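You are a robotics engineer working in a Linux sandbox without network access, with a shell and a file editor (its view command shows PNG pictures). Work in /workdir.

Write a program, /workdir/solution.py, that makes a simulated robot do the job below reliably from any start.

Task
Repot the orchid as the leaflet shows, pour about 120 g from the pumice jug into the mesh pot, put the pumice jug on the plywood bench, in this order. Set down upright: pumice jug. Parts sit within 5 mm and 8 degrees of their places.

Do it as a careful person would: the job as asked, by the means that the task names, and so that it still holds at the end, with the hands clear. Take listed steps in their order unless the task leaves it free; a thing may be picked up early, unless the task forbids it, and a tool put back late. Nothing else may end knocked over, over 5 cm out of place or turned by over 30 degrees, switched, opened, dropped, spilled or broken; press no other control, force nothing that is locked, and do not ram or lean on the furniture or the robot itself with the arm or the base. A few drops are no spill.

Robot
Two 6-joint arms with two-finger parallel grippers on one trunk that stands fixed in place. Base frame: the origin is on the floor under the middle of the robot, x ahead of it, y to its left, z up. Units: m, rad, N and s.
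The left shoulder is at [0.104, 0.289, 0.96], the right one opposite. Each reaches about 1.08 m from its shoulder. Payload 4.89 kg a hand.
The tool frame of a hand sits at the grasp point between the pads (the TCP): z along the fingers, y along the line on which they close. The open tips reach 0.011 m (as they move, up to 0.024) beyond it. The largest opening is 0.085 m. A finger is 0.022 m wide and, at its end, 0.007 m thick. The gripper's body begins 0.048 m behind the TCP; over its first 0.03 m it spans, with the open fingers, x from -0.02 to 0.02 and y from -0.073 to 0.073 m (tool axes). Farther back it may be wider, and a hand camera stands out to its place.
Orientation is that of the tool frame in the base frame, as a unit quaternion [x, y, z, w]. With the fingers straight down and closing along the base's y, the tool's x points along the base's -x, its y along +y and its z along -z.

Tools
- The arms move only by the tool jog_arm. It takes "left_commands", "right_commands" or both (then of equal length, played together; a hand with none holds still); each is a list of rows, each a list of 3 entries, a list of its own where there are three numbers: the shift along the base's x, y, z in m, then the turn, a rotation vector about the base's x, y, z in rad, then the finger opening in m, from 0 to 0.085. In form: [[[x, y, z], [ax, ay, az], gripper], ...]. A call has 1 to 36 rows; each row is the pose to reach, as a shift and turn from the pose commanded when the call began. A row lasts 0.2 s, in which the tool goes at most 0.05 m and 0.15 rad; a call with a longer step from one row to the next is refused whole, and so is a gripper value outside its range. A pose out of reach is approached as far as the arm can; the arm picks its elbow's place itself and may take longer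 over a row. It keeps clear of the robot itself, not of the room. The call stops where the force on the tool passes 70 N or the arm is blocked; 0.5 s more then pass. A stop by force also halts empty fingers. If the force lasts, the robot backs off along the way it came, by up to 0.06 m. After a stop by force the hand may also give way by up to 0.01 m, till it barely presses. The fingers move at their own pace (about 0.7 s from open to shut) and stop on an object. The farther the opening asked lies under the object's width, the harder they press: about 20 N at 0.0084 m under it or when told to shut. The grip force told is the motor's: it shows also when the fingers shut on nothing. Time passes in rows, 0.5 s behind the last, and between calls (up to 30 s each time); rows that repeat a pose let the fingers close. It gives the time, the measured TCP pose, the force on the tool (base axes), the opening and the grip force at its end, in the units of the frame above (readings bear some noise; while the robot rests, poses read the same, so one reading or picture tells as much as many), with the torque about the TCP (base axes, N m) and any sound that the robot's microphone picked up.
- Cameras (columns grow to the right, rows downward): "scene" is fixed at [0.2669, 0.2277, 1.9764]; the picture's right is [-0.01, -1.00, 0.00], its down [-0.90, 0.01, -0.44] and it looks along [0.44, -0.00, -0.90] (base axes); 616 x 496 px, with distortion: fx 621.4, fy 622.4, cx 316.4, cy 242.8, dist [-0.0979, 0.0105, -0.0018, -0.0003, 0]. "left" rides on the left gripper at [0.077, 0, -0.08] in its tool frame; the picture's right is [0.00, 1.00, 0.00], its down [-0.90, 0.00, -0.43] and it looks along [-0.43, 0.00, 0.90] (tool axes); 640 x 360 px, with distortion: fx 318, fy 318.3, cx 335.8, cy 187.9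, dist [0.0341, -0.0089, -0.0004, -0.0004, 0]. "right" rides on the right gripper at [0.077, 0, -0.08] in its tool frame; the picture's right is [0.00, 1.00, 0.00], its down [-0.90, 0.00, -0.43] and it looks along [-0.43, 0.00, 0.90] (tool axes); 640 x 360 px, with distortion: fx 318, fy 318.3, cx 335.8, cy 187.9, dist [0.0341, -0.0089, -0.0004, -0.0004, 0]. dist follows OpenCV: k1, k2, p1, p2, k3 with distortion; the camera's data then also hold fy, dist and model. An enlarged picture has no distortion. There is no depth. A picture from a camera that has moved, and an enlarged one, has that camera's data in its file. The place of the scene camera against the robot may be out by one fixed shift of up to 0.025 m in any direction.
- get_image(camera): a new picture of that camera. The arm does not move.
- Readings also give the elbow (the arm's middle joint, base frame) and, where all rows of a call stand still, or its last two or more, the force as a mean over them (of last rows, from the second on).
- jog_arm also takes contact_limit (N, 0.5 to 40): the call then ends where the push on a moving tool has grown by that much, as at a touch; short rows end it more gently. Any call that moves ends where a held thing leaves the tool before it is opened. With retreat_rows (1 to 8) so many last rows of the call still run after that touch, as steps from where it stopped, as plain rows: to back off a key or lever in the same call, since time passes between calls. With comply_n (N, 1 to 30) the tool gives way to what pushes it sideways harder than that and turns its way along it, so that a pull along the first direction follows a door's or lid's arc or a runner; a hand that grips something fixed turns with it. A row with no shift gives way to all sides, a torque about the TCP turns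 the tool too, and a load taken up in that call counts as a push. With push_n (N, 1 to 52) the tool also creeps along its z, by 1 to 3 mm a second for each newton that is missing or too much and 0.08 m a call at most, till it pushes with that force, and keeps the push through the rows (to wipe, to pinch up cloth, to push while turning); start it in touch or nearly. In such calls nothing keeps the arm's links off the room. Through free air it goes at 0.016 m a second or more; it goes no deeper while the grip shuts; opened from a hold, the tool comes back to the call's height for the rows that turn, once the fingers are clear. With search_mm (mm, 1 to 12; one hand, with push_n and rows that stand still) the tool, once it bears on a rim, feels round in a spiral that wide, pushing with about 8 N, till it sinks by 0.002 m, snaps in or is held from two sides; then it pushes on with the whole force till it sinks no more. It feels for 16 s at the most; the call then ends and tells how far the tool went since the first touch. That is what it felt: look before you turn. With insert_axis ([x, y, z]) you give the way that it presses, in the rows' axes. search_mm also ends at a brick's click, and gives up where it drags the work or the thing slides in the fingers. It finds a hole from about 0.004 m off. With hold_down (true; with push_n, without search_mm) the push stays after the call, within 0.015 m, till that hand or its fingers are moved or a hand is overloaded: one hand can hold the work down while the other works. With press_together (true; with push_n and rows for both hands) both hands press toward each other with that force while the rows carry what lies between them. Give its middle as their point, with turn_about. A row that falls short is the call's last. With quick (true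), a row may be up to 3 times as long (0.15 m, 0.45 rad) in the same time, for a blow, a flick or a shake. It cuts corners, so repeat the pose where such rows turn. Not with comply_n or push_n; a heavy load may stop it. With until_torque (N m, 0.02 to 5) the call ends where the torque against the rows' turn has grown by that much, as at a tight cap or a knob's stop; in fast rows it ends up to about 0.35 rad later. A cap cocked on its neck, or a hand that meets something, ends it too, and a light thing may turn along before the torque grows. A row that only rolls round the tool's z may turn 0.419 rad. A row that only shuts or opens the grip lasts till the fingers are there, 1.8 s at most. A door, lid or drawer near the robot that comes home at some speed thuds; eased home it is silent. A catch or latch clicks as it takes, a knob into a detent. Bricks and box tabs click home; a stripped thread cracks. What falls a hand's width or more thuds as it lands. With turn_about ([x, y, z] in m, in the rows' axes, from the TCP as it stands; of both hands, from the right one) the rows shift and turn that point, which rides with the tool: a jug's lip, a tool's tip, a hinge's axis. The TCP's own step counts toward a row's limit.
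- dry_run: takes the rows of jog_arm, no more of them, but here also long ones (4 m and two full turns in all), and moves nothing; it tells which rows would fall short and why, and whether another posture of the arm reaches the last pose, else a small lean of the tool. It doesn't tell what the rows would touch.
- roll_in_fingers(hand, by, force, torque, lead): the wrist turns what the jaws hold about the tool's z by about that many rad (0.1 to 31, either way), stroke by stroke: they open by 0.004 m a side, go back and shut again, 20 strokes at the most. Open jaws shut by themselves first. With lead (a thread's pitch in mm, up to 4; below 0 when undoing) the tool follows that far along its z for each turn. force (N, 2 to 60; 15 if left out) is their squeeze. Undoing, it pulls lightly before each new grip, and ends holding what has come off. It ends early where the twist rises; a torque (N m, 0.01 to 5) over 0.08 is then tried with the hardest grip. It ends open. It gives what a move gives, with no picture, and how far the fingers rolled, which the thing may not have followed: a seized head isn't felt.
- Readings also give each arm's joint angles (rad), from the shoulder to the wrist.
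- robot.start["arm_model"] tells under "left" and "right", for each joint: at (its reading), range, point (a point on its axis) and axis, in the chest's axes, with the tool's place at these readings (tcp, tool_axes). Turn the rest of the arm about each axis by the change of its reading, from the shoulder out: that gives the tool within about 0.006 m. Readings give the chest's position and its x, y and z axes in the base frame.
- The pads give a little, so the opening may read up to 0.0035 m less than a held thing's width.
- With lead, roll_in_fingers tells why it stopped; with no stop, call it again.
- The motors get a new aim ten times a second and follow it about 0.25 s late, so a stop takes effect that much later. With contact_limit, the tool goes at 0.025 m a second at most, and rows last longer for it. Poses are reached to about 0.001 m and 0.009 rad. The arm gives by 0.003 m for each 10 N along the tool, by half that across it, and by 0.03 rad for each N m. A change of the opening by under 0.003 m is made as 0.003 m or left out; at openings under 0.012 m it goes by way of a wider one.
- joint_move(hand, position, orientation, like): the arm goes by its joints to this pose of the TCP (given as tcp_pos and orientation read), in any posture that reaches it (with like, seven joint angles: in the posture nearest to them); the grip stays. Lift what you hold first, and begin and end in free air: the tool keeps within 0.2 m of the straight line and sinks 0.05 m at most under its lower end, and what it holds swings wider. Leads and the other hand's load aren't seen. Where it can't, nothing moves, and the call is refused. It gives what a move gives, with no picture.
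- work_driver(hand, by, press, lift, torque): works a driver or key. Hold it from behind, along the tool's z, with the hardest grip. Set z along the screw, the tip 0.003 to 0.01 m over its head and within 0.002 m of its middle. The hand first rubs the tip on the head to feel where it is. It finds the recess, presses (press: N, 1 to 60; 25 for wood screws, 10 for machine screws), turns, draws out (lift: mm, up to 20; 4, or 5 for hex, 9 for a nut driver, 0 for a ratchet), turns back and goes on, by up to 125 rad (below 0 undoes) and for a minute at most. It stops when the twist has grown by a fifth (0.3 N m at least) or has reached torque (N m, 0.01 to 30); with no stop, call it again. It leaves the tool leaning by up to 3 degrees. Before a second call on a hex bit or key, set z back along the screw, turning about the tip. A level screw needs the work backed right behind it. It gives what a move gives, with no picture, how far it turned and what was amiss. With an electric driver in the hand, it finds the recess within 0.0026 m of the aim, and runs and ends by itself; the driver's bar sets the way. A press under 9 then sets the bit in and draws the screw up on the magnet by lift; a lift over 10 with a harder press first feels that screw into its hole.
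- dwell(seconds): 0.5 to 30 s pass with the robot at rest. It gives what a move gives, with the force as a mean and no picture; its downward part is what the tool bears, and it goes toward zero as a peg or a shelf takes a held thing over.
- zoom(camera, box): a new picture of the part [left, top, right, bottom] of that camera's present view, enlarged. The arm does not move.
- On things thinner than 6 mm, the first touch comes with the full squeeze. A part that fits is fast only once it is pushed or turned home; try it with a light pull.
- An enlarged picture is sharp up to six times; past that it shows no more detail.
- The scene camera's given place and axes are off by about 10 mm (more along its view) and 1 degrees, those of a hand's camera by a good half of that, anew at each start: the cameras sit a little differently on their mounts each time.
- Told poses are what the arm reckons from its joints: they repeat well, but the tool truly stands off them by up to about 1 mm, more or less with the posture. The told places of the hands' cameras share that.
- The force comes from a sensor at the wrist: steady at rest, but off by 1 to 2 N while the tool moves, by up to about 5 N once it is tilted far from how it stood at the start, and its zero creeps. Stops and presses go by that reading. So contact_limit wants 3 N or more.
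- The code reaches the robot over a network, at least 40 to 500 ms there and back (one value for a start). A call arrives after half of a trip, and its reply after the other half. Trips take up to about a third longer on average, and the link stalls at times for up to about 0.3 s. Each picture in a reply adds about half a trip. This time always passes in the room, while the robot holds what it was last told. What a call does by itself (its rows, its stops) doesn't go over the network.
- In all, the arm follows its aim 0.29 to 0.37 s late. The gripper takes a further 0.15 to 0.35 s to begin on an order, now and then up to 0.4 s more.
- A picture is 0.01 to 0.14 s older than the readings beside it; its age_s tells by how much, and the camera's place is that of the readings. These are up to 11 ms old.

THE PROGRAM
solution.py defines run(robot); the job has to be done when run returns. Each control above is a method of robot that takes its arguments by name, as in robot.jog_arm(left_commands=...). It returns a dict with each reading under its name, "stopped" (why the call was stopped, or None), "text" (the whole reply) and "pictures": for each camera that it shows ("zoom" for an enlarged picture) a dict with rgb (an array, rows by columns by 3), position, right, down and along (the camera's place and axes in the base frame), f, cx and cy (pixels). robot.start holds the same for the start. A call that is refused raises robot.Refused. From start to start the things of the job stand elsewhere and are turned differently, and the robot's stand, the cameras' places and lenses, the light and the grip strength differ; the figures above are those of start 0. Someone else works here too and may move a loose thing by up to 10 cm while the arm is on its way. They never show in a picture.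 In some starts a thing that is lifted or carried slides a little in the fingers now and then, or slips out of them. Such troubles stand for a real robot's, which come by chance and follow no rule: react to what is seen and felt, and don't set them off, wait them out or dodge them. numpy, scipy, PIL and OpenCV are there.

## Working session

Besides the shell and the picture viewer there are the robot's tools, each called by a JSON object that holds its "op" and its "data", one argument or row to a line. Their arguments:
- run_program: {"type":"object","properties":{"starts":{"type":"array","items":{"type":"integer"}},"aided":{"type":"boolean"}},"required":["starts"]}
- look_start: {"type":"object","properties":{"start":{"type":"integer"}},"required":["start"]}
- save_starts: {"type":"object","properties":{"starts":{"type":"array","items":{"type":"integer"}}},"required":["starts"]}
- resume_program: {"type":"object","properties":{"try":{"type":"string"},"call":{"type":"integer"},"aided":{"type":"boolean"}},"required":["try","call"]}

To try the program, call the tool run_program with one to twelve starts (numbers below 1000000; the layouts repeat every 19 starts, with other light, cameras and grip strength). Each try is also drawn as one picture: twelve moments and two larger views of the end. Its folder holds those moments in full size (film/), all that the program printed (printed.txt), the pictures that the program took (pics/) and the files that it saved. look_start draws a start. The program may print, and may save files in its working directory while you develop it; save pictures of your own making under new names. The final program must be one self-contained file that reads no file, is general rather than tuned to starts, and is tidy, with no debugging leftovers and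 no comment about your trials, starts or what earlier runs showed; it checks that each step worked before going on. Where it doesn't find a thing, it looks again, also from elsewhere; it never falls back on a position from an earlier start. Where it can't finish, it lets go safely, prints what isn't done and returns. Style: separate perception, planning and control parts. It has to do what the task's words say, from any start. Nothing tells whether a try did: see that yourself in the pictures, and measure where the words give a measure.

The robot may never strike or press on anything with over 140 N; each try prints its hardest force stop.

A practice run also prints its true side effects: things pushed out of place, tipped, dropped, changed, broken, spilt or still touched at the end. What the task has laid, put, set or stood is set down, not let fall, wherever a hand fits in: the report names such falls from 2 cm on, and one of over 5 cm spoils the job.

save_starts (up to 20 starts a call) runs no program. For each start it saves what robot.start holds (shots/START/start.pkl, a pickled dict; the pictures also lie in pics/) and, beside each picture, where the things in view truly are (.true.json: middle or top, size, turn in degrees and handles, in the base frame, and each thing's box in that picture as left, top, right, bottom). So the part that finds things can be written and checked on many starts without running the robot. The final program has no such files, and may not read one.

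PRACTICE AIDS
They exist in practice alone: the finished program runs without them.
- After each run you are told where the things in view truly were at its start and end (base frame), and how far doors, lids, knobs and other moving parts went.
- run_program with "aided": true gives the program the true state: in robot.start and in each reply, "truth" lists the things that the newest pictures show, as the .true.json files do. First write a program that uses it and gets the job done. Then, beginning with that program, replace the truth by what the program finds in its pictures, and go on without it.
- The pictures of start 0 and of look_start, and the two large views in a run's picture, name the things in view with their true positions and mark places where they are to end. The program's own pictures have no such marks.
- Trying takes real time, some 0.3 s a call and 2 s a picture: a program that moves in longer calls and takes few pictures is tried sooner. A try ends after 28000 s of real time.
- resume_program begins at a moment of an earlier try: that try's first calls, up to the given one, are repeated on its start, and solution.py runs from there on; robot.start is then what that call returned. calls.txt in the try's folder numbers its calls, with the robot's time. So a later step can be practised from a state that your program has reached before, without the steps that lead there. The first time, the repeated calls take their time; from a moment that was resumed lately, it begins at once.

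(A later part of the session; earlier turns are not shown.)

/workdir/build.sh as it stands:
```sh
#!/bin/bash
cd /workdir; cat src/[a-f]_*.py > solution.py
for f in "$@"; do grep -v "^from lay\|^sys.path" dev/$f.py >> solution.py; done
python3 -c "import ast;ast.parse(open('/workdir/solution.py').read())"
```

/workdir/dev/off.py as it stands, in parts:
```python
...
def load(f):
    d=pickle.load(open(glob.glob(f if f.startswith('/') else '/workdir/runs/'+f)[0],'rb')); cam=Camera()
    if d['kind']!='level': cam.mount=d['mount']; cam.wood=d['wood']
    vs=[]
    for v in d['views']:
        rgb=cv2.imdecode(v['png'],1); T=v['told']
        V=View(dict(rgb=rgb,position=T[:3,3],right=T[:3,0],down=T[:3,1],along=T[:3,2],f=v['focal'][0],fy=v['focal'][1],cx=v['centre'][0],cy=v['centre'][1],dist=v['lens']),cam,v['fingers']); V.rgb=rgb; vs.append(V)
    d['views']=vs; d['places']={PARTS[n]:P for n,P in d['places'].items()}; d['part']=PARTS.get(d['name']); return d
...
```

```bash
cd /workdir; for r in 074_start256 075_start252; do echo == $r; cut -c1-190 runs/$r/log.txt | grep -v "search"; done
```

```text
== 074_start256
  128 mount [0.8 0.7 7.1] [-0.8 -4.5 -3.9] edges [420.  532.  739.7] cover [680.0 161.6 739.7] yaw 0.0 tilt 0.0
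  142 align [-1.3  4.  14.1] [-0.7 -3.9 -1.9] 0.93 0.81 0.92 0.91 0.81 0.92
  155 look cover pot [680.3 161.0 739.0] yaw 0.0 tilt 0.0 su 0.82
  158 look riser [504.7 96.1 739.0] yaw 54.1 tilt 0.0 su 0.85
  177   took riser w 0.0029 F 20.8 tool [515.8 111.7 804.4] yaw 54.1 tilt 167.1
  177 FAKE [-0. -0.  0.]
  181   held riser [-0.3  0.4  0.6] ang 0.8 su 0.87
  224   lowered riser feels 13 [ -0.6   0.7 119.4] tilt 0
  224 MISHAP the riser does not go into its place | w 0.0029 [676.4 127.1 902.5] yaw 30.0 tilt 166.9 None
  228   held riser [-0.8 -0.3  1.8] ang 2.4 su 0.91
  234   lowered riser feels 2 [0.3 0.1 0.4] tilt 0
  250 look cover pot [680.3 160.9 739.1] yaw 0.0 tilt 0.0 su 0.84
  250 COVER MOVED [20.2 44.3 -0.6]
  254 look riser [504.7 97.0 738.9] yaw 54.4 tilt 0.0 su 0.85
  272   took riser w 0.0029 F 21.0 tool [515.1 113.0 804.4] yaw 54.5 tilt 166.9
  276   held riser [-1.   0.   0.7] ang 0.4 su 0.85
  285   lowered riser feels 2 [-0.3 -0.3  0.3] tilt 0
  302 look cover pot [680.3 160.9 739.0] yaw 0.0 tilt 0.0 su 0.84
  305 look riser [679.4 161.0 747.1] yaw 30.1 tilt 0.0 su 0.85 0.67 0.68 SEAT [0.1 0.9 0. ] 0.1 0.18 True
  308 look cover pot [680.3 161.1 739.0] yaw 0.0 tilt 0.0 su 0.84
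  313 look mesh pot [699.8 -133.1 739.1] yaw 161.0 tilt 0.0 su 0.86
  335   took mesh pot w 0.0051 F 23.3 tool [687.3 -72.1 884.9] yaw 11.1 tilt 171.0
  349   held mesh pot [-0.3  0.8  0.8] ang 1.2 su 0.84
  357   lowered mesh pot feels 2 [-0.2  0.7  0.4] tilt 0
  368 look mesh pot [680.6 161.8 767.3] yaw -0.3 tilt 0.0 su 0.83 0.83 0.83 SEAT [0.4 0.9 0.2] -0.3 0.24 True
== 075_start252
  135 mount [7.6 4.1 8. ] [0.6 4.  1.3] edges [516.  532.  738.9] cover [779.0 161.2 738.9] yaw 0.0 tilt 0.0
  152 align [-3.5  1.5 -7. ] [ 4.7 -1.3  2.7] 0.78 0.72 0.89 0.75 0.69 0.89
  167 look cover pot [779.3 160.8 738.2] yaw 0.0 tilt 0.0 su 0.91
  173 look riser [549.4 -33.9 738.3] yaw 40.3 tilt 0.0 su 0.85
  188   took riser w 0.0027 F 32.0 tool [531.8 -28.1 803.6] yaw 160.4 tilt 164.9
  188 FAKE [-0.1 -0.1  0. ]
  192   held riser [ 0.1 -0.2  0.5] ang 0.4 su 0.82
  214   lowered riser feels 5 [-1.9 -3.3 17.7] tilt 0
  225 MISSED cover pot [689.0 76.2 738.9] yaw 0.0 tilt 0.0 su 0.38 0.42 0.28
  231 MISSED cover pot [689.0 76.2 738.9] yaw 0.0 tilt 0.0 su 0.23 0.40 0.36
  282 look cover pot [782.6 163.4 738.3] yaw 0.0 tilt 0.0 su 0.93
  282 COVER MOVED [93.7 87.2 -0.6]
  286 look riser [688.2 71.5 738.1] yaw 29.2 tilt 0.6 su 0.42 0.85 0.88
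  309   took riser w 0.0027 F 32.8 tool [688.9 91.4 804.0] yaw 89.3 tilt 165.4
  319   held riser [-0.1 -0.7 -5.1] ang 4.8 su 0.57
  330   lowered riser feels 2 [-0.2  0.3  0.3] tilt 0
  342 look cover pot [782.6 163.2 738.1] yaw 0.0 tilt 0.0 su 0.89
  346 look riser [784.2 163.7 746.1] yaw 29.6 tilt 0.0 su 0.86 0.69 0.69 SEAT [ 0.3 -1.6 -0.2] -0.4 0.32 True
  350 look cover pot [782.5 163.5 738.4] yaw 0.0 tilt 0.0 su 0.91
  354 look mesh pot [783.5 -7.3 738.2] yaw -86.9 tilt 0.0 su 0.78
  377   took mesh pot w 0.0047 F 34.6 tool [759.8 49.3 884.0] yaw 22.9 tilt 171.1
  384   held mesh pot [ 1.4 -1.3  0.8] ang 0.7 su 0.85
  394   lowered mesh pot feels 2 [0.4 0.  0.5] tilt 0
  407 look mesh pot [783.1 163.5 766.2] yaw -0.2 tilt 0.0 su 0.82 0.82 0.82 SEAT [ 0.5  0.1 -0. ] -0.2 0.13 True
```

```bash
cd /workdir; ./build.sh trace; cat dev/sum.sh; python3 -c "print([(s,s%19) for s in (248,250,251,253,258,259,260,261,262,263,264,265,266)])"
```

```text
#!/bin/bash
for d in /workdir/runs/$1_start*; do echo "== $(basename $d)"; grep -h "LEANT\|COVER MOVED\|PRESS\|GIVE\|WEDGED\|MISHAP\|MISSED\|NOT THERE\|False\|LOOSE\|search fallen\|feels \([3-9]\|[1-9][0-9]\) " $d/log.txt | sed 's/ | w/ w/; s/  */ /g' | cut -c1-125 | head -${2:-10}; grep -h "TIP\|POURED" $d/log.txt | awk '{printf "%s ", $2=="TIP"? "T"$3 : $3}'; echo; done
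[(248, 1), (250, 3), (251, 4), (253, 6), (258, 11), (259, 12), (260, 13), (261, 14), (262, 15), (263, 16), (264, 17), (265, 18), (266, 0)]
```

{"op": "run_program", "data": {
  "starts": [248,250,251,253,258,259]
}}

```text
start 248: the program ran to its end; ended at 933 s after 283 calls; force stops 0; side effects: none; picture: runs/076_start248/film.png
truly, at the start (base frame, m): pot riser middle [0.619, 0.126, 0.75], turned -97.0 degrees; mesh pot middle [0.782, 0.061, 0.793], turned 93.0 degrees; air cone middle [0.621, 0.257, 0.764], turned -49.0 degrees; potbound orchid middle [0.742, 0.499, 0.869], turned -90.0 degrees; green cane middle [0.638, 0.448, 0.846], turned -90.0 degrees; water level gauge middle [0.635, 0.401, 0.791], turned -90.0 degrees; yellow name tag middle [0.636, 0.351, 0.791], turned -90.0 degrees; pumice jug middle [0.62, -0.018, 0.803], turned -82.0 degrees; plywood bench top [0.86, -0.079, 0.74], turned -90.0 degrees; outgrown clear pot middle [0.742, 0.494, 0.776], turned -90.0 degrees
truly, at the end (base frame, m): mesh pot middle [0.781, 0.26, 0.821], turned -90.0 degrees; potbound orchid middle [0.783, 0.264, 0.902], turned -91.0 degrees; green cane middle [0.829, 0.258, 0.932], turned -90.0 degrees; water level gauge middle [0.759, 0.22, 0.877], turned -91.0 degrees; yellow name tag middle [0.76, 0.302, 0.887], turned -152.0 degrees; pumice jug middle [0.613, -0.054, 0.803], turned 158.0 degrees; plywood bench top [0.86, -0.079, 0.74], turned -90.0 degrees; yellow riser middle [0.65, -0.31, 0.792], turned -90.0 degrees; pressure gauge middle [0.65, -0.362, 0.771], turned -90.0 degrees; blue riser middle [0.65, -0.258, 0.799], turned -90.0 degrees; nozzle strainer middle [0.65, -0.439, 0.759], turned -90.0 degrees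; green riser middle [0.65, -0.206, 0.807], turned -90.0 degrees
Done; about 120 g were poured.

start 250: the program ran to its end; ended at 911 s after 295 calls; force stops 0; side effects: none; picture: runs/076_start250/film.png
truly, at the start (base frame, m): pot riser middle [0.538, 0.013, 0.75], turned 180.0 degrees; mesh pot middle [0.756, -0.029, 0.793], turned 69.0 degrees; air cone middle [0.592, 0.475, 0.764], turned -160.0 degrees; potbound orchid middle [0.728, 0.379, 0.869], turned -61.0 degrees; green cane middle [0.588, 0.349, 0.846], turned -90.0 degrees; water level gauge middle [0.585, 0.301, 0.791], turned -90.0 degrees; yellow name tag middle [0.586, 0.251, 0.791], turned -90.0 degrees; pumice jug middle [0.578, -0.152, 0.803], turned 20.0 degrees; plywood bench top [0.81, -0.179, 0.74], turned -90.0 degrees; red riser middle [0.6, -0.254, 0.784], turned -90.0 degrees; green riser middle [0.6, -0.306, 0.807], turned -90.0 degrees
truly, at the end (base frame, m): mesh pot middle [0.731, 0.162, 0.821], turned -90.0 degrees; potbound orchid middle [0.732, 0.167, 0.902], turned -91.0 degrees; green cane middle [0.78, 0.165, 0.932], turned -95.0 degrees; water level gauge middle [0.71, 0.122, 0.877], turned -91.0 degrees; yellow name tag middle [0.709, 0.203, 0.887], turned -152.0 degrees; pumice jug middle [0.543, -0.086, 0.803], turned 132.0 degrees; plywood bench top [0.81, -0.179, 0.74], turned -90.0 degrees; blue riser middle [0.6, -0.358, 0.799], turned -90.0 degrees; yellow riser middle [0.6, -0.41, 0.792], turned -90.0 degrees; green riser middle [0.6, -0.306, 0.807], turned -90.0 degrees; red riser middle [0.6, -0.254, 0.784], turned -90.0 degrees
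Done; about 118 g were poured.

start 251: the program ran to its end; ended at 914 s after 281 calls; force stops 0; side effects: none; picture: runs/076_start251/film.png
truly, at the start (base frame, m): pot riser middle [0.561, 0.068, 0.75], turned 163.0 degrees; mesh pot middle [0.761, 0.061, 0.793], turned -107.0 degrees; air cone middle [0.599, 0.194, 0.764], turned -157.0 degrees; potbound orchid middle [0.767, 0.494, 0.869], turned -96.0 degrees; green cane middle [0.588, 0.449, 0.846], turned -90.0 degrees; water level gauge middle [0.585, 0.401, 0.791], turned -90.0 degrees; yellow name tag middle [0.586, 0.351, 0.791], turned -90.0 degrees; pumice jug middle [0.575, -0.068, 0.803], turned 173.0 degrees; plywood bench top [0.81, -0.079, 0.74], turned -90.0 degrees; green riser middle [0.6, -0.206, 0.807], turned -90.0 degrees; red riser middle [0.6, -0.154, 0.784], turned -90.0 degrees; blue riser middle [0.6, -0.258, 0.799], turned -90.0 degrees; glazed cover pot middle [0.73, 0.261, 0.798], turned -90.0 degrees; yellow riser middle [0.6, -0.31, 0.792], turned -90.0 degrees; yellow mist nozzle middle [0.73, -0.144, 0.755], turned -90.0 degrees; outgrown clear pot middle [0.766, 0.49, 0.776], turned -96.0 degrees
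truly, at the end (base frame, m): mesh pot middle [0.729, 0.262, 0.821], turned -91.0 degrees; potbound orchid middle [0.732, 0.266, 0.902], turned -92.0 degrees; green cane middle [0.776, 0.26, 0.932], turned -95.0 degrees; water level gauge middle [0.707, 0.222, 0.877], turned -91.0 degrees; yellow name tag middle [0.706, 0.306, 0.887], turned -153.0 degrees; pumice jug middle [0.67, 0.1, 0.803], turned 152.0 degrees; plywood bench top [0.81, -0.079, 0.74], turned -90.0 degrees; yellow riser middle [0.6, -0.31, 0.792], turned -90.0 degrees; pressure gauge middle [0.6, -0.362, 0.771], turned -90.0 degrees; blue riser middle [0.6, -0.258, 0.799], turned -90.0 degrees; nozzle strainer middle [0.6, -0.439, 0.759], turned -90.0 degrees; nozzle strainer middle [0.6, -0.484, 0.759], turned -90.0 degrees; green riser middle [0.6, -0.206, 0.807], turned -90.0 degrees
Done; about 118 g were poured.

start 253: the program ran to its end; ended at 1151 s after 356 calls; force stops 0; side effects: none; picture: runs/076_start253/film.png
truly, at the start (base frame, m): pot riser middle [0.664, 0.198, 0.75], turned 101.0 degrees; mesh pot middle [0.931, -0.049, 0.793], turned -73.0 degrees; air cone middle [0.701, 0.414, 0.764], turned -64.0 degrees; potbound orchid middle [0.902, 0.394, 0.869], turned -125.0 degrees; green cane middle [0.738, 0.349, 0.846], turned -90.0 degrees; water level gauge middle [0.735, 0.301, 0.791], turned -90.0 degrees; yellow name tag middle [0.736, 0.251, 0.791], turned -90.0 degrees; pumice jug middle [0.769, -0.057, 0.803], turned -123.0 degrees; plywood bench top [0.96, -0.179, 0.74], turned -90.0 degrees
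truly, at the end (base frame, m): mesh pot middle [0.88, 0.162, 0.821], turned -90.0 degrees; potbound orchid middle [0.881, 0.168, 0.902], turned -90.0 degrees; green cane middle [0.926, 0.163, 0.932], turned -92.0 degrees; water level gauge middle [0.859, 0.122, 0.877], turned -90.0 degrees; yellow name tag middle [0.858, 0.204, 0.887], turned -152.0 degrees; pumice jug middle [0.689, -0.148, 0.803], turned 158.0 degrees; plywood bench top [0.96, -0.179, 0.74], turned -90.0 degrees; blue riser middle [0.75, -0.358, 0.799], turned -90.0 degrees; yellow riser middle [0.75, -0.41, 0.792], turned -90.0 degrees; green riser middle [0.75, -0.306, 0.807], turned -90.0 degrees; pressure gauge middle [0.75, -0.462, 0.771], turned -90.0 degrees
Done; about 119 g were poured.

start 258: the program ran to its end; ended at 1026 s after 297 calls; force stops 0; side effects: none; picture: runs/076_start258/film.png
truly, at the start (base frame, m): pot riser middle [0.649, -0.005, 0.75], turned 52.0 degrees; mesh pot middle [0.802, 0.0, 0.793], turned -4.0 degrees; air cone middle [0.617, 0.156, 0.764], turned 55.0 degrees; potbound orchid middle [0.736, 0.392, 0.869], turned -122.0 degrees; green cane middle [0.638, 0.349, 0.846], turned -90.0 degrees; water level gauge middle [0.635, 0.301, 0.791], turned -90.0 degrees; yellow name tag middle [0.636, 0.251, 0.791], turned -90.0 degrees; pumice jug middle [0.618, -0.142, 0.803], turned 177.0 degrees; plywood bench top [0.86, -0.179, 0.74], turned -90.0 degrees; outgrown clear pot middle [0.734, 0.389, 0.776], turned -122.0 degrees
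truly, at the end (base frame, m): mesh pot middle [0.778, 0.161, 0.821], turned -90.0 degrees; potbound orchid middle [0.779, 0.166, 0.902], turned -91.0 degrees; green cane middle [0.825, 0.16, 0.932], turned -93.0 degrees; water level gauge middle [0.757, 0.121, 0.877], turned -90.0 degrees; yellow name tag middle [0.756, 0.205, 0.887], turned -152.0 degrees; pumice jug middle [0.613, -0.093, 0.803], turned 157.0 degrees; plywood bench top [0.86, -0.179, 0.74], turned -90.0 degrees; green riser middle [0.65, -0.306, 0.807], turned -90.0 degrees; red riser middle [0.65, -0.254, 0.784], turned -90.0 degrees
Done; about 121 g were poured.

start 259: the program ran to its end; ended at 869 s after 284 calls; force stops 0; side effects: none; picture: runs/076_start259/film.png
truly, at the start (base frame, m): pot riser middle [0.701, 0.028, 0.75], turned -34.0 degrees; mesh pot middle [0.856, -0.014, 0.793], turned -172.0 degrees; air cone middle [0.791, 0.28, 0.764], turned 96.0 degrees; potbound orchid middle [0.964, 0.358, 0.869], turned -88.0 degrees; green cane middle [0.738, 0.348, 0.846], turned -90.0 degrees; water level gauge middle [0.735, 0.301, 0.791], turned -90.0 degrees; yellow name tag middle [0.736, 0.251, 0.791], turned -90.0 degrees; pumice jug middle [0.722, -0.144, 0.803], turned -85.0 degrees; plywood bench top [0.96, -0.179, 0.74], turned -90.0 degrees; glazed cover pot middle [0.88, 0.161, 0.798], turned -90.0 degrees
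truly, at the end (base frame, m): mesh pot middle [0.88, 0.161, 0.821], turned -91.0 degrees; potbound orchid middle [0.883, 0.163, 0.902], turned -92.0 degrees; green cane middle [0.929, 0.163, 0.932], turned -97.0 degrees; water level gauge middle [0.858, 0.121, 0.877], turned -91.0 degrees; yellow name tag middle [0.859, 0.202, 0.887], turned -153.0 degrees; pumice jug middle [0.685, -0.151, 0.803], turned 157.0 degrees; plywood bench top [0.96, -0.179, 0.74], turned -90.0 degrees; blue riser middle [0.75, -0.358, 0.799], turned -90.0 degrees; green riser middle [0.75, -0.306, 0.807], turned -90.0 degrees
Done; about 117 g were poured.
```

```bash
cd /workdir; dev/sum.sh 076; grep -h "align\|jug slid" runs/076_start2*/log.txt | cut -c1-140 | head -50
```

```text
== 076_start248
0.0 T7 91.7 T3 110.1 T1 120.1 
== 076_start250
 263 look mesh pot [728.1 161.1 767.3] yaw 1.8 tilt 0.1 su 0.80 0.81 0.82 SEAT [-1.4 -1.1 -0.4] 1.8 0.67 False
0.0 T8 106.7 T2 118.3 
== 076_start251
0.0 T7 91.0 T3 113.4 T1 117.8 
== 076_start253
0.0 T9 74.3 T5 78.6 T4 100.5 T2 110.6 T1 109.6 T1 118.7 
== 076_start258
 337 lowered air cone feels 3 [-2.3 3.2 -1.9] tilt 0
 353 look air cone [779.5 163.2 779.3] yaw 2.5 tilt 1.8 su 0.84 0.93 0.93 0.86 SEAT [-0.5 -1.3 6.2] 4.4 1.27 False
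 353 GIVE 0.004 air cone
0.0 T8 101.0 T2 107.2 T2 121.0 
== 076_start259
0.0 T7 89.6 T3 114.7 T1 116.8 
  151 align [ -5.5  -1.1 -10.7] [-6.4  4.1 -3. ] 0.84 0.81 0.60 0.84 0.82 0.61
  673    jug slid [-1.2  0.7] swing 0.1 su 0.60 tilt 0.2 
  136 align [ 5.4  7.2 -5.7] [ 0.7  0.3 -1.1] 0.86 0.88 0.92 0.86 0.89 0.92
  723    jug slid [-2.2 -0.9] swing 0.0 su 0.52 tilt 0.2 
  148 align [ 0.3  6.  -2.1] [ 1.2 -2.8 -9.5] 0.85 0.85 0.74 0.84 0.86 0.74
  664    jug slid [-2.6  0.3] swing 0.7 su 0.64 tilt 0.6 
  154 align [3.2 5.5 8.6] [ 2.4 -0.9 -2.1] 0.78 0.78 0.94 0.80 0.80 0.94
  677    jug slid [-2.1 -0.7] swing 0.1 su 0.57 tilt 0.2 
  725    jug slid [0.3 0.9] swing -3.0 su 0.69 tilt 88.6 
  757    jug slid [1.5 2.2] swing -7.5 su 0.67 tilt 88.6 
  875    jug slid [-2.  -2.7] swing -0.2 su 0.58 tilt 0.2 
 1104    jug slid [-0.6 -0.3] swing 0.4 su 0.55 tilt 4.5 
  163 align [-5.3  8.7 10. ] [-0.1  3.1 -0.4] 0.70 0.74 0.84 0.70 0.72 0.83
  746    jug slid [-0.8 -0.5] swing 0.1 su 0.58 tilt 0.3 
  146 align [-0.7 -2.1  2.8] [ 1.2 -1.1  3.9] 0.85 0.78 0.87 0.86 0.79 0.87
  632    jug slid [-1.3  1.9] swing 1.1 su 0.48 tilt 1.4 
```

View /workdir/runs/076_start259/film.png

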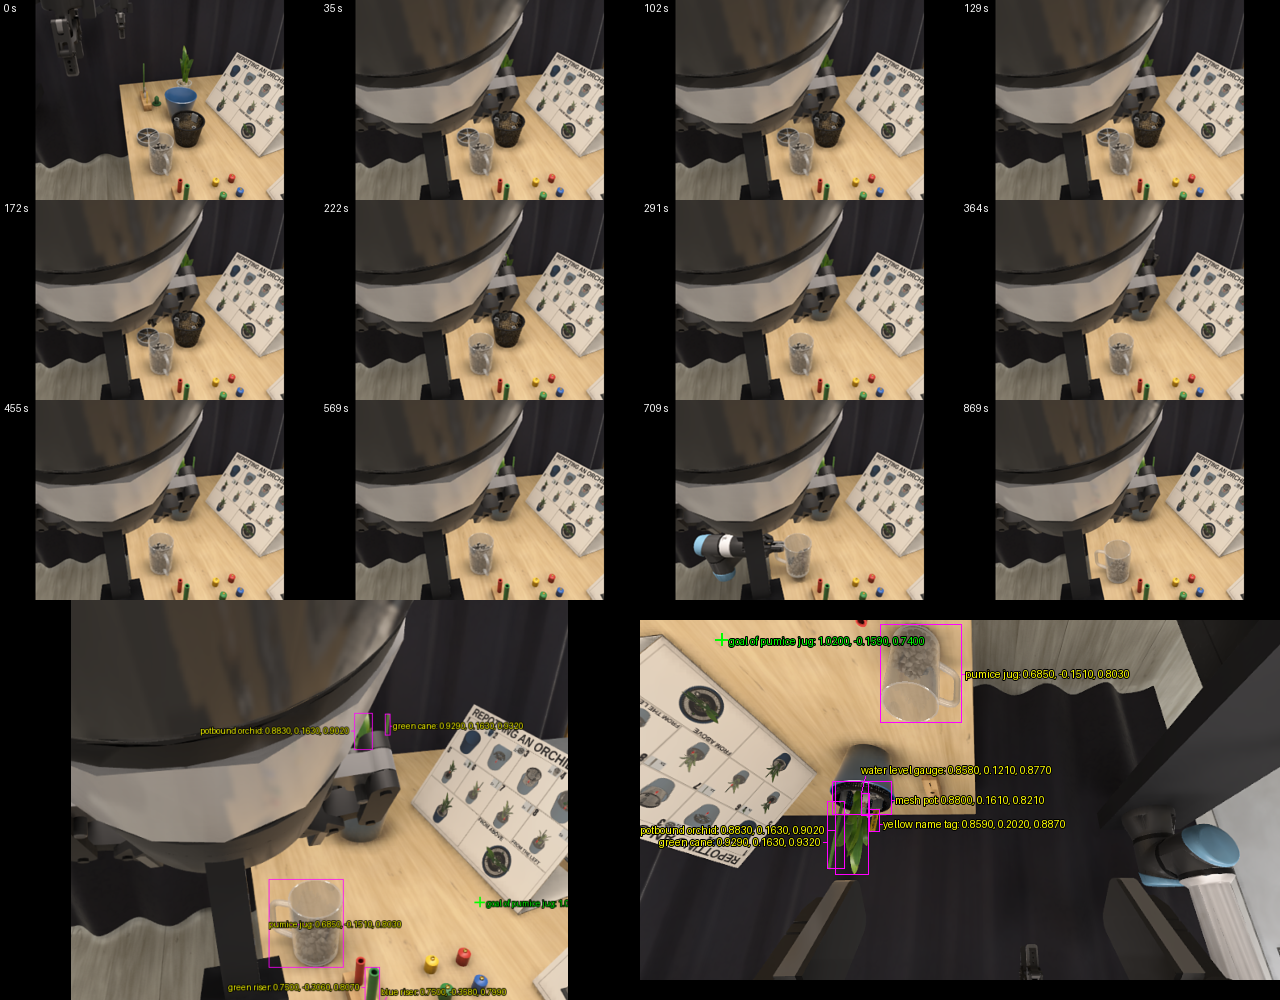

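```bash
cd /workdir; ls shots | head -30; grep -l -i "goal" -r shots --include=*.json | head -3; grep -l -i goal start0 -r | head; python3 - <<'E'
import json,glob
f=sorted(glob.glob('shots/0/pics/*scene*.true.json')+glob.glob('shots/*/pics/*scene*.true.json'))[0]
d=json.load(open(f))
print(f,type(d))
for t in (d if isinstance(d,list) else d.get('things',d)):
    if isinstance(t,dict) and ('bench' in t['name'] or 'jug' in t['name']): print(t)
E
```

```text
0
1
10
11
12
13
14
15
16
162
17
18
2
3
4
5
6
7
8
9
shots/0/pics/000_scene.true.json <class 'dict'>
{'name': 'pumice jug', 'centre': [0.76, -0.043, 0.803], 'size': [0.123, 0.084, 0.125], 'yaw': 111.0, 'tilt': 0, 'foot_top_z': [0.74, 0.865], 'handles': [[0.741, 0.008, 0.811]], 'box': [411, 250, 475, 310]}
{'name': 'plywood bench', 'top': [0.96, -0.079, 0.74], 'size': [1.428, 0.69], 'yaw': -90.0}
```

View /workdir/start0/pics/000_scene.png

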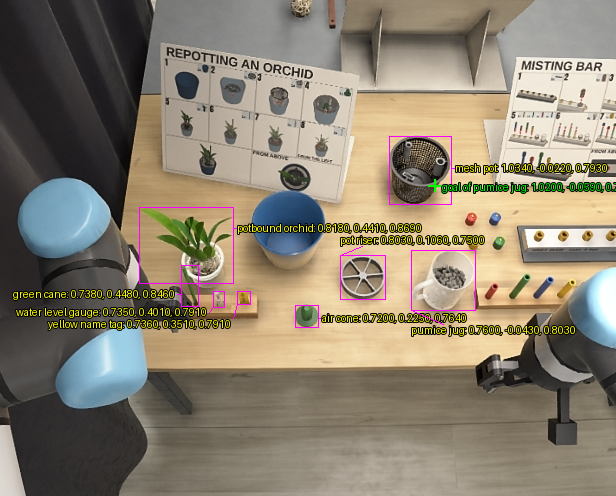

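```bash
cd /workdir; cat src/a_geometry.py src/b_kit.py
```

```text
"""Repot an orchid and top it up with pumice.

The left arm does the work; the right one lends its camera. Poses are 4x4 matrices in the base
frame, lengths are metres and angles degrees. A thing's frame lies in the middle of its foot.
The file has five parts: geometry and the kit, perception, planning, control, and the job.
"""
from collections import Counter
from contextlib import suppress
from dataclasses import dataclass, replace
from functools import cached_property, lru_cache, partial
from itertools import islice, product

import cv2
import numpy as np
from scipy.ndimage import map_coordinates
from scipy.optimize import least_squares
from scipy.spatial import ConvexHull, cKDTree
from scipy.spatial.transform import Rotation

# ======================================================================================
# Geometry
# ======================================================================================

X, Y, Z = np.eye(3)
DOWN = np.diag([-1.0, 1.0, -1.0, 1.0])
norm = np.linalg.norm
inv = np.linalg.inv


class Failed(Exception):
    """A step did not work out; the message says what was seen or felt."""


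def toward(yaw):
    return np.array([np.cos(np.radians(yaw)), np.sin(np.radians(yaw)), 0.0])


def bearing(vector):
    return np.degrees(np.arctan2(vector[1], vector[0]))


def wrap(angle, period=360):
    return (angle + period / 2) % period - period / 2


def rigid(position=(0, 0, 0), rotvec=(0, 0, 0)):
    pose = np.eye(4)
    pose[:3, :3] = cv2.Rodrigues(np.array(rotvec, float))[0]
    pose[:3, 3] = position
    return pose


def rigids(changes):
    """Poses from rows of a shift and a rotation vector."""
    poses = np.tile(np.eye(4), (len(changes), 1, 1))
    poses[:, :3, :3] = Rotation.from_rotvec(changes[:, 3:]).as_matrix()
    poses[:, :3, 3] = changes[:, :3]
    return poses


def turn(axis, angle):
    return rigid(rotvec=np.radians(angle) * np.asarray(axis))


def at(position, yaw=0.0):
    return rigid(position, np.radians(yaw) * Z)


def spot(pose):
    return pose[..., :3, 3]


def yaw_of(pose):
    return bearing(pose[:3, 0])


def tilt_of(pose):
    return np.degrees(np.arccos(np.clip(pose[2, 2], -1, 1)))


def rotvec(start, end):
    return Rotation.from_matrix(end[:3, :3] @ start[:3, :3].T).as_rotvec()


def apply(pose, points):
    return points @ np.swapaxes(pose[..., :3, :3], -1, -2) + (
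        pose[..., None, :3, 3] if pose.ndim > 2 else pose[:3, 3])


def resample(poses, step, angle):
    """The path through the poses, without its first one, in pieces of at most step and angle."""
    out = []
    for start, end in zip(poses, poses[1:]):
        move, swing = spot(end) - spot(start), rotvec(start, end)
        count = max(1, int(np.ceil(max(norm(move) / step, np.degrees(norm(swing)) / angle))))
        for part in np.arange(1, count + 1) / count:
            pose = rigid(rotvec=swing * part) @ start
            pose[:3, 3] = spot(start) + move * part
            out.append(pose)
    return out


def line(start, end, step):
    start, end = np.array(start, float), np.array(end, float)
    return np.linspace(start, end, int(np.ceil(norm(end - start) / step)) + 1)


def circle(radius, height, count, middle=(0, 0)):
    angle = np.linspace(0, 2 * np.pi, count, endpoint=False)
    return np.c_[middle[0] + radius * np.cos(angle), middle[1] + radius * np.sin(angle),
                 np.full(count, height)]


def dashes(points):
    """Short strokes, as pairs of points, along the line through the points."""
    middles = (points[1:] + points[:-1]) / 2
    return np.stack([middles, middles + np.diff(points, axis=0) / 100], 1)


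def ring(radius, height, count, middle=(0, 0)):
    points = circle(radius, height, count, middle)
    return np.stack([points, points + (np.roll(points, -1, 0) - np.roll(points, 1, 0)) / 100], 1)


def chain(*corners, step=0.005):
    return np.vstack([dashes(line(a, b, step)) for a, b in zip(corners, corners[1:])])


def lathe(*profile, middle=(0, 0), step=0.003):
    """Points on the surface swept by a profile of (radius, height) corners."""
    return np.vstack([circle(r, z, 1 + int(2 * np.pi * r / step), middle)
                      for a, b in zip(profile, profile[1:]) for r, z in line(a, b, step)])


def block(low, high, step=0.003):
    """Points on the faces of a box."""
    axes = [line([a], [b], step)[:, 0] for a, b in zip(low, high)]
    grid = np.stack(np.meshgrid(*axes), -1).reshape(-1, 3)
    return grid[(np.isclose(grid, low) | np.isclose(grid, high)).any(1)]


# ======================================================================================
# The kit: shapes of its parts, where they belong and how they can be held
# ======================================================================================

COVER_RIM, COVER_HEIGHT = 0.0745, 0.115
MESH_RIM, MESH_HEIGHT = 0.0662, 0.105
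JUG_RIM, JUG_HEIGHT = 0.043, 0.125
HANDLE_CORNER = np.array([0.061, 0, 0.096])
SHIFT_ALLOWED, TURN_ALLOWED = 0.005, 8
GRAMS_TO_POUR, GRAMS_A_METRE = 120, 2470       # the latter: pumice in the jug, by its level
CANE_TUBE = at(0.047 * X)
GAUGE_TUBE = at(0.045 * toward(-118))
TAG_SLOT = at(0.048 * toward(118), 118)
LEAF_FAN = ((0.075, -0.029, 0.029), (0.125, -0.030, 0.030), (0.160, -0.045, 0.042),
            (0.185, -0.074, 0.073), (0.235, -0.082, 0.078), (0.252, -0.086, -0.020))


@dataclass(frozen=True)
class Grasp:
    tool: np.ndarray      # the tool in the thing's frame
    back: np.ndarray      # from there to where the open hand is clear of the thing
    cost: float = 0.0


@dataclass(frozen=True, eq=False)
class Part:
    """A thing and one way to handle it; parts of the same name stand for the same thing."""
    name: str
    surface: np.ndarray
    grasps: tuple = ()
    period: int = 360           # it is the same after a turn by this much
    opening: float = 0.0        # fingers on the way in
    squeeze: float = 0.0        # opening asked for when gripping
    release: float = 0.0        # fingers on the way out
    held: tuple = (0.0, 0.0)    # range of the opening read with the thing in the hand
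    lift: float = 0.03          # way up that frees it where it first stands
    entry: float = 0.03         # way down into its place
    early: float = 0.018        # a touch within this height over its place counts as resting there
    leans: tuple = ((0, 0),)    # how far it may lean at the foot and the top of those ways
    foot: float = 0.0           # height of its foot over the bench where it first stands
    slack: float = np.inf       # least slide in the fingers that the hand's camera can tell
    aim: float = 0.9            # share of the tolerance within which it is set, as long as that succeeds
    flat: bool = False          # it lies so flat that the fingers feel for the bench before they shut

    @property
    def height(self):
        return self.surface[:, 2].max()

    def __eq__(self, other):
        return self.name == other.name

    def __hash__(self):
        return hash(self.name)


def end_for_end(part, pose):
    return pose @ at(part.height * Z) @ turn(X, 180)


def finger_tip(opening):
    """How far the finger tips reach beyond the TCP."""
    return np.sqrt(0.057 ** 2 - (opening / 2 - 0.005) ** 2) - 0.0328


def pinch(tips, yaw, lean, reach=0.024):
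    """Tool with its finger tips at a point, closing across yaw and leaning toward it."""
    return at(tips, yaw) @ turn(Y, lean) @ DOWN @ at(-reach * Z)


def corner_pinch(corner, yaw, lean):
    """As pinch, placed by the pads' leading corner, which is the higher one."""
    return pinch(corner, yaw, lean) @ at(-np.sign(lean) * 0.011 * X)


def rim_pinches(radius, height, slope, depth, azimuths):
    """Grasps with a finger on either side of a pot's wall, leaning along the rim."""
    grasps = []
    for azimuth, side, lean in product(azimuths, (90, -90), (0, 15, -15, 30, -30, 45, -45, 55, -55)):
        wall = turn(Z, azimuth) @ at([radius, 0, height]) @ turn(Y, slope)
        tips = (0.008 * abs(np.sin(np.radians(lean))) - depth) * Z
        grasps.append(Grasp(wall @ pinch(tips, side, lean), wall[:3, 2] * 0.045, abs(lean) / 45))
    return tuple(grasps)


def orchid_surface():
    height, left, right = np.array(LEAF_FAN).T
    rows = [block((np.interp(z, height, left), -0.014, z), (np.interp(z, height, right), 0.02, z),
                  0.004) for z in np.arange(0.075, 0.253, 0.004)]
    return np.vstack(rows + [lathe((0.022, 0.004), (0.027, 0.015), (0.027, 0.075))])


def handle_surface():
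    bends = ((0.042, 0, 0.103), (0.066, 0, 0.102), (0.0745, 0, 0.093), (0.0745, 0, 0.04),
             (0.04, 0, 0.025))
    core = np.vstack([line(a, b, 0.003) for a, b in zip(bends, bends[1:])])
    return np.vstack([core + 0.0055 * side for side in (X, -X, Y, -Y, Z, -Z)])


def along_tool(tool, way, cost=0.0):
    return Grasp(tool, -way * tool[:3, 2], cost)


def side_pinches(depth, heights, leans, azimuths=(0,)):
    """Grasps for a thing that lies with one of the azimuths up; the pads reach by depth past its axis."""
    grasps = []
    for azimuth, (rank, height), lean, side in product(azimuths, enumerate(heights), leans, (1, -1)):
        past = depth + 0.022 * min(0, np.cos(np.radians(lean)))
        tool = turn(Z, azimuth) @ corner_pinch([-past, 0, height], 90 - 90 * side, side * lean)
        grasps.append(Grasp(tool, 0.05 * toward(azimuth), rank / 4 + abs(lean - leans[0]) / 40))
    return tuple(grasps)


def handle_pinch(dip):
    """The finger tips reach to the jug's wall, which then keeps the jug from swinging far between the pads."""
    slope = np.radians(dip)
    ahead = (0.0197 - 0.011 * abs(np.sin(slope))) / np.cos(slope)
    return along_tool(pinch(HANDLE_CORNER, 180, dip - 90, 0.024 - ahead), 0.045)


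COVER = Part("cover pot", np.vstack([lathe((0.05, 0.008), (0.07, 0.115), (COVER_RIM, 0.115)),
                                     lathe((COVER_RIM, 0.115), (0.055, 0), step=0.005)]), period=15)
OLD_POT = Part("old pot", lathe((0.03, 0), (0.038, 0.07), (0.044, 0.072)))
HOLDER = Part("holder", block((-0.02, -0.075, 0), (0.02, 0.075, 0.035)))
RISER = Part(
    "riser", lathe((0.043, 0), (0.043, 0.02), (0.047, 0.02), (0.047, 0)),
    tuple(Grasp(pinch([0.025, 0, 0.012], 180, lean), 0.05 * Z, abs(lean - 13) / 3) for lean in (13, 11, 15)),
    period=60, opening=0.016, release=0.013, held=(0.0015, 0.0045), entry=0.12, slack=0.002)
MESH = Part(
    "mesh pot",
    np.vstack([lathe((0.045, 0), (0.06, 0.105), (MESH_RIM, 0.105), (0.063, 0.098), (0.047, 0))]
              + [lathe((r, 0.105), (r, 0.055), middle=spot(tube))
                 for tube, r in ((CANE_TUBE, 0.0073), (GAUGE_TUBE, 0.01), (TAG_SLOT, 0.01))]),
    rim_pinches(0.0597, MESH_HEIGHT, 9, 0.013, (45, 60, 75, 160, 180, 200, 285, 300, 315)),
    opening=0.024, release=0.016, held=(0.002, 0.007), entry=0.105, slack=0.001, aim=0.55)
CONE = Part(
    "air cone", lathe((0.024, 0), (0.024, 0.004), (0.0115, 0.004), (0.0115, 0.035), (0.004, 0.048)),
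    tuple(along_tool(pinch(0.027 * Z, 0, lean, 0.023), 0.06, abs(lean) / 30)
          for lean in (0, 20, -20, 40, -40)),
    period=15, opening=0.04, squeeze=0.012, release=0.027, held=(0.018, 0.026), entry=0.115, slack=0.003)
ORCHID = Part(
    "orchid", orchid_surface(),
    tuple(Grasp(at([0.015, 0, 0.2]) @ turn(Y, lean) @ turn(Z, yaw) @ DOWN, 0.08 * Z, lean / 6)
          for lean in (0, 8, 16) for yaw in (0, 180)),
    opening=0.08, squeeze=0.016, release=0.045, held=(0.022, 0.032), lift=0.105, entry=0.135, early=0.028,
    leans=((0, 0), (0, 5), (0, 9), (2, 11), (4, 13), (6, 15)), foot=0.004, slack=0.02, aim=0.55)
CANE = Part(
    "cane", lathe((0.0035, 0), (0.0035, 0.2), (0, 0.2)),
    tuple(Grasp(pinch([-0.006 * np.sin(np.radians(lean)), 0, 0.175], 0, lean), 0.045 * Z,
                abs(lean) / 30) for lean in (0, 10, 20, 30, -10, -20, -30)),
    period=15, opening=0.03, release=0.016, held=(0.004, 0.009), lift=0.045, entry=0.06, early=0.028,
    foot=0.006)
GAUGE = Part(
    "gauge", lathe((0.006, 0), (0.006, 0.091), (0, 0.091)),
    tuple(along_tool(corner_pinch([-past * np.sign(lean), 0, 0.076], 0, lean), 0.045,
                     abs(abs(lean) - 25) / 30 + 400 * (0.006 - past))
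          for lean in (25, 35, -25, -35) for past in (0.006, 0.004)),
    period=15, opening=0.03, squeeze=0.004, release=0.02, held=(0.009, 0.014), lift=0.045, entry=0.06,
    foot=0.006)
TAG = Part(
    "name tag", block((-0.001, -0.009, 0), (0.001, 0.009, 0.09), 0.002),
    tuple(along_tool(corner_pinch(0.077 * Z - 0.002 * Y, side * 90, side * lean), 0.04,
                     abs(lean - 35) / 30) for side in (1, -1) for lean in (25, 35, 45, 55)),
    opening=0.018, release=0.01, held=(0.0008, 0.0035), lift=0.045, entry=0.05, foot=0.006)
JUG = Part(
    "pumice jug",
    np.vstack([lathe((0.039, 0), (JUG_RIM, 0.125), (0.039, 0.125), (0.037, 0.09), (0, 0.09)),
               handle_surface()]),
    rim_pinches(0.0405, JUG_HEIGHT, 1, 0.021, range(45, 316, 45)),
    opening=0.025, release=0.02, held=(0.002, 0.009), lift=0.02, entry=0.02)
JUG_BY_HANDLE = Part(
    "pumice jug", JUG.surface, tuple(handle_pinch(dip) for dip in (20, 15, 10, 5, 0, -5, -10, -15)),
    opening=0.04, release=0.04, held=(0.008, 0.013), entry=0.04, early=0.035)

RODS = (CANE, GAUGE, TAG)
# Further ways to handle things that have fallen over.
PICKED_UP = {
    CONE: (replace(CONE, grasps=side_pinches(0.007, (0.025,), (54, 62, 45, 85, 105))),),
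    ORCHID: (replace(ORCHID, grasps=side_pinches(0.016, (0.036,), (70, 60, 80, 95), range(0, 360, 20)),
                     squeeze=0.035, release=0.075, held=(0.039, 0.062), lift=0.11, leans=((0, 0),), slack=np.inf),),
    CANE: (replace(CANE, grasps=side_pinches(0.002, (0.11, 0.14, 0.17), (70, 80, 60, 90, 50, 115)),
                   opening=0.022, flat=True),),
    GAUGE: (replace(GAUGE, grasps=side_pinches(0.0045, (0.066, 0.05), (60, 70, 50, 80, 40, 95, 115)), flat=True),),
    TAG: (replace(TAG, grasps=side_pinches(-0.0005, (0.064, 0.05, 0.08, 0.025), (76, 86, 64, 54, 105)), period=180,
                  opening=0.03, squeeze=0.011, release=0.026, held=(0.014, 0.02), flat=True),
          replace(TAG, grasps=side_pinches(0.002, (0.07,), (50, 60, 70, 80), (90,)), period=180))}

# The leaflet's steps: each part, what it goes into, and its place in the frame of that.
SEATS = {RISER: (COVER, at(0.008 * Z, 90)),
         MESH: (COVER, at(0.028 * Z)),
         CONE: (MESH, at(0.004 * Z, -62)),
         ORCHID: (MESH, at(0.004 * Z, -90)),
         CANE: (MESH, CANE_TUBE @ at(0.064 * Z)),
         GAUGE: (MESH, GAUGE_TUBE @ at(0.064 * Z)),
         TAG: (MESH, TAG_SLOT @ at(0.074 * Z))}
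```

```bash
cd /workdir; cat src/e_control.py
```

```text
# ======================================================================================
# Control
# ======================================================================================

class Arm:
    """One arm with its gripper and camera. Rows count from the pose last commanded, so that is kept."""

    def __init__(self, robot, side):
        self.robot, self.side, self.reading = robot, side, robot.start
        self.aim, self.opening = self.pose(), 0.085
        self.kinematics, self.camera = Kinematics(robot.start, side), Camera()
        self.finder = View(robot.start["pictures"][side], self.camera)
        self.lens = inv(self.pose()) @ self.finder.told

    def pose(self):
        swing = Rotation.from_quat(self.reading[f"{self.side}_orientation"]).as_rotvec()
        return rigid(self.reading[f"{self.side}_tcp_pos"], swing)

    def width(self):
        return self.reading[f"{self.side}_grip_width"]

    def holds(self, part):
        return self.opening == part.squeeze and part.held[0] <= self.width() <= part.held[1]

    def play(self, poses, **options):
        """One row for each pose; False if the arm was stopped or fell short."""
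        for first in range(0, len(poses), 36):
            batch = poses[first:first + 36]
            rows = [[(spot(pose) - spot(self.aim)).tolist(), rotvec(self.aim, pose).tolist(),
                     self.opening] for pose in batch]
            try:
                self.reading = self.robot.jog_arm(**{f"{self.side}_commands": rows}, **options)
            except self.robot.Refused as refusal:
                raise Failed(f"a move was refused: {refusal}") from refusal
            self.aim = batch[-1]
            if self.reading["stopped"] or norm(spot(self.pose()) - spot(self.aim)) > 0.006:
                if self.reading["stopped"] or norm(self.reading[f"{self.side}_wrist_force"]) < 8:
                    self.aim = self.pose()      # otherwise the arm has only given way, and its aim stands
                return False
        return True

    def follow(self, poses, step=0.04, angle=4.8, **options):
        return self.play(resample([self.aim, *poses], step, angle) + [poses[-1]], **options)

    def travel(self, poses, angle=4.8):
        """Follows poses through free air."""
        if not self.follow(poses, angle=angle):
            raise Failed(f"the arm did not get through ({self.reading['stopped'] or 'it fell short'})")

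    def feel(self, poses, step=0.005):
        """Follows poses slowly; False if it touched something on the way."""
        return self.follow(poses, step, contact_limit=4)

    def grip(self, opening):
        self.opening = opening
        self.play([self.aim] * 3)

    def let_go(self, opening):
        """Opens the fingers, and eases them back if they are wedged in something."""
        before = self.width()
        self.grip(opening)
        if self.width() < opening - 0.002:
            self.grip((before + self.width()) / 2)

    def picture(self, points=None):
        """A picture from the hand's camera, enlarged to the points if there are any."""
        if points is None:
            picture = self.robot.get_image(camera=self.side)["pictures"][self.side]
        else:
            self.finder.told = self.pose() @ self.lens
            picture = self.robot.zoom(camera=self.side, box=self.finder.box(points))["pictures"]["zoom"]
        return View(picture, self.camera, finger_corners(self.pose(), self.width()))
```

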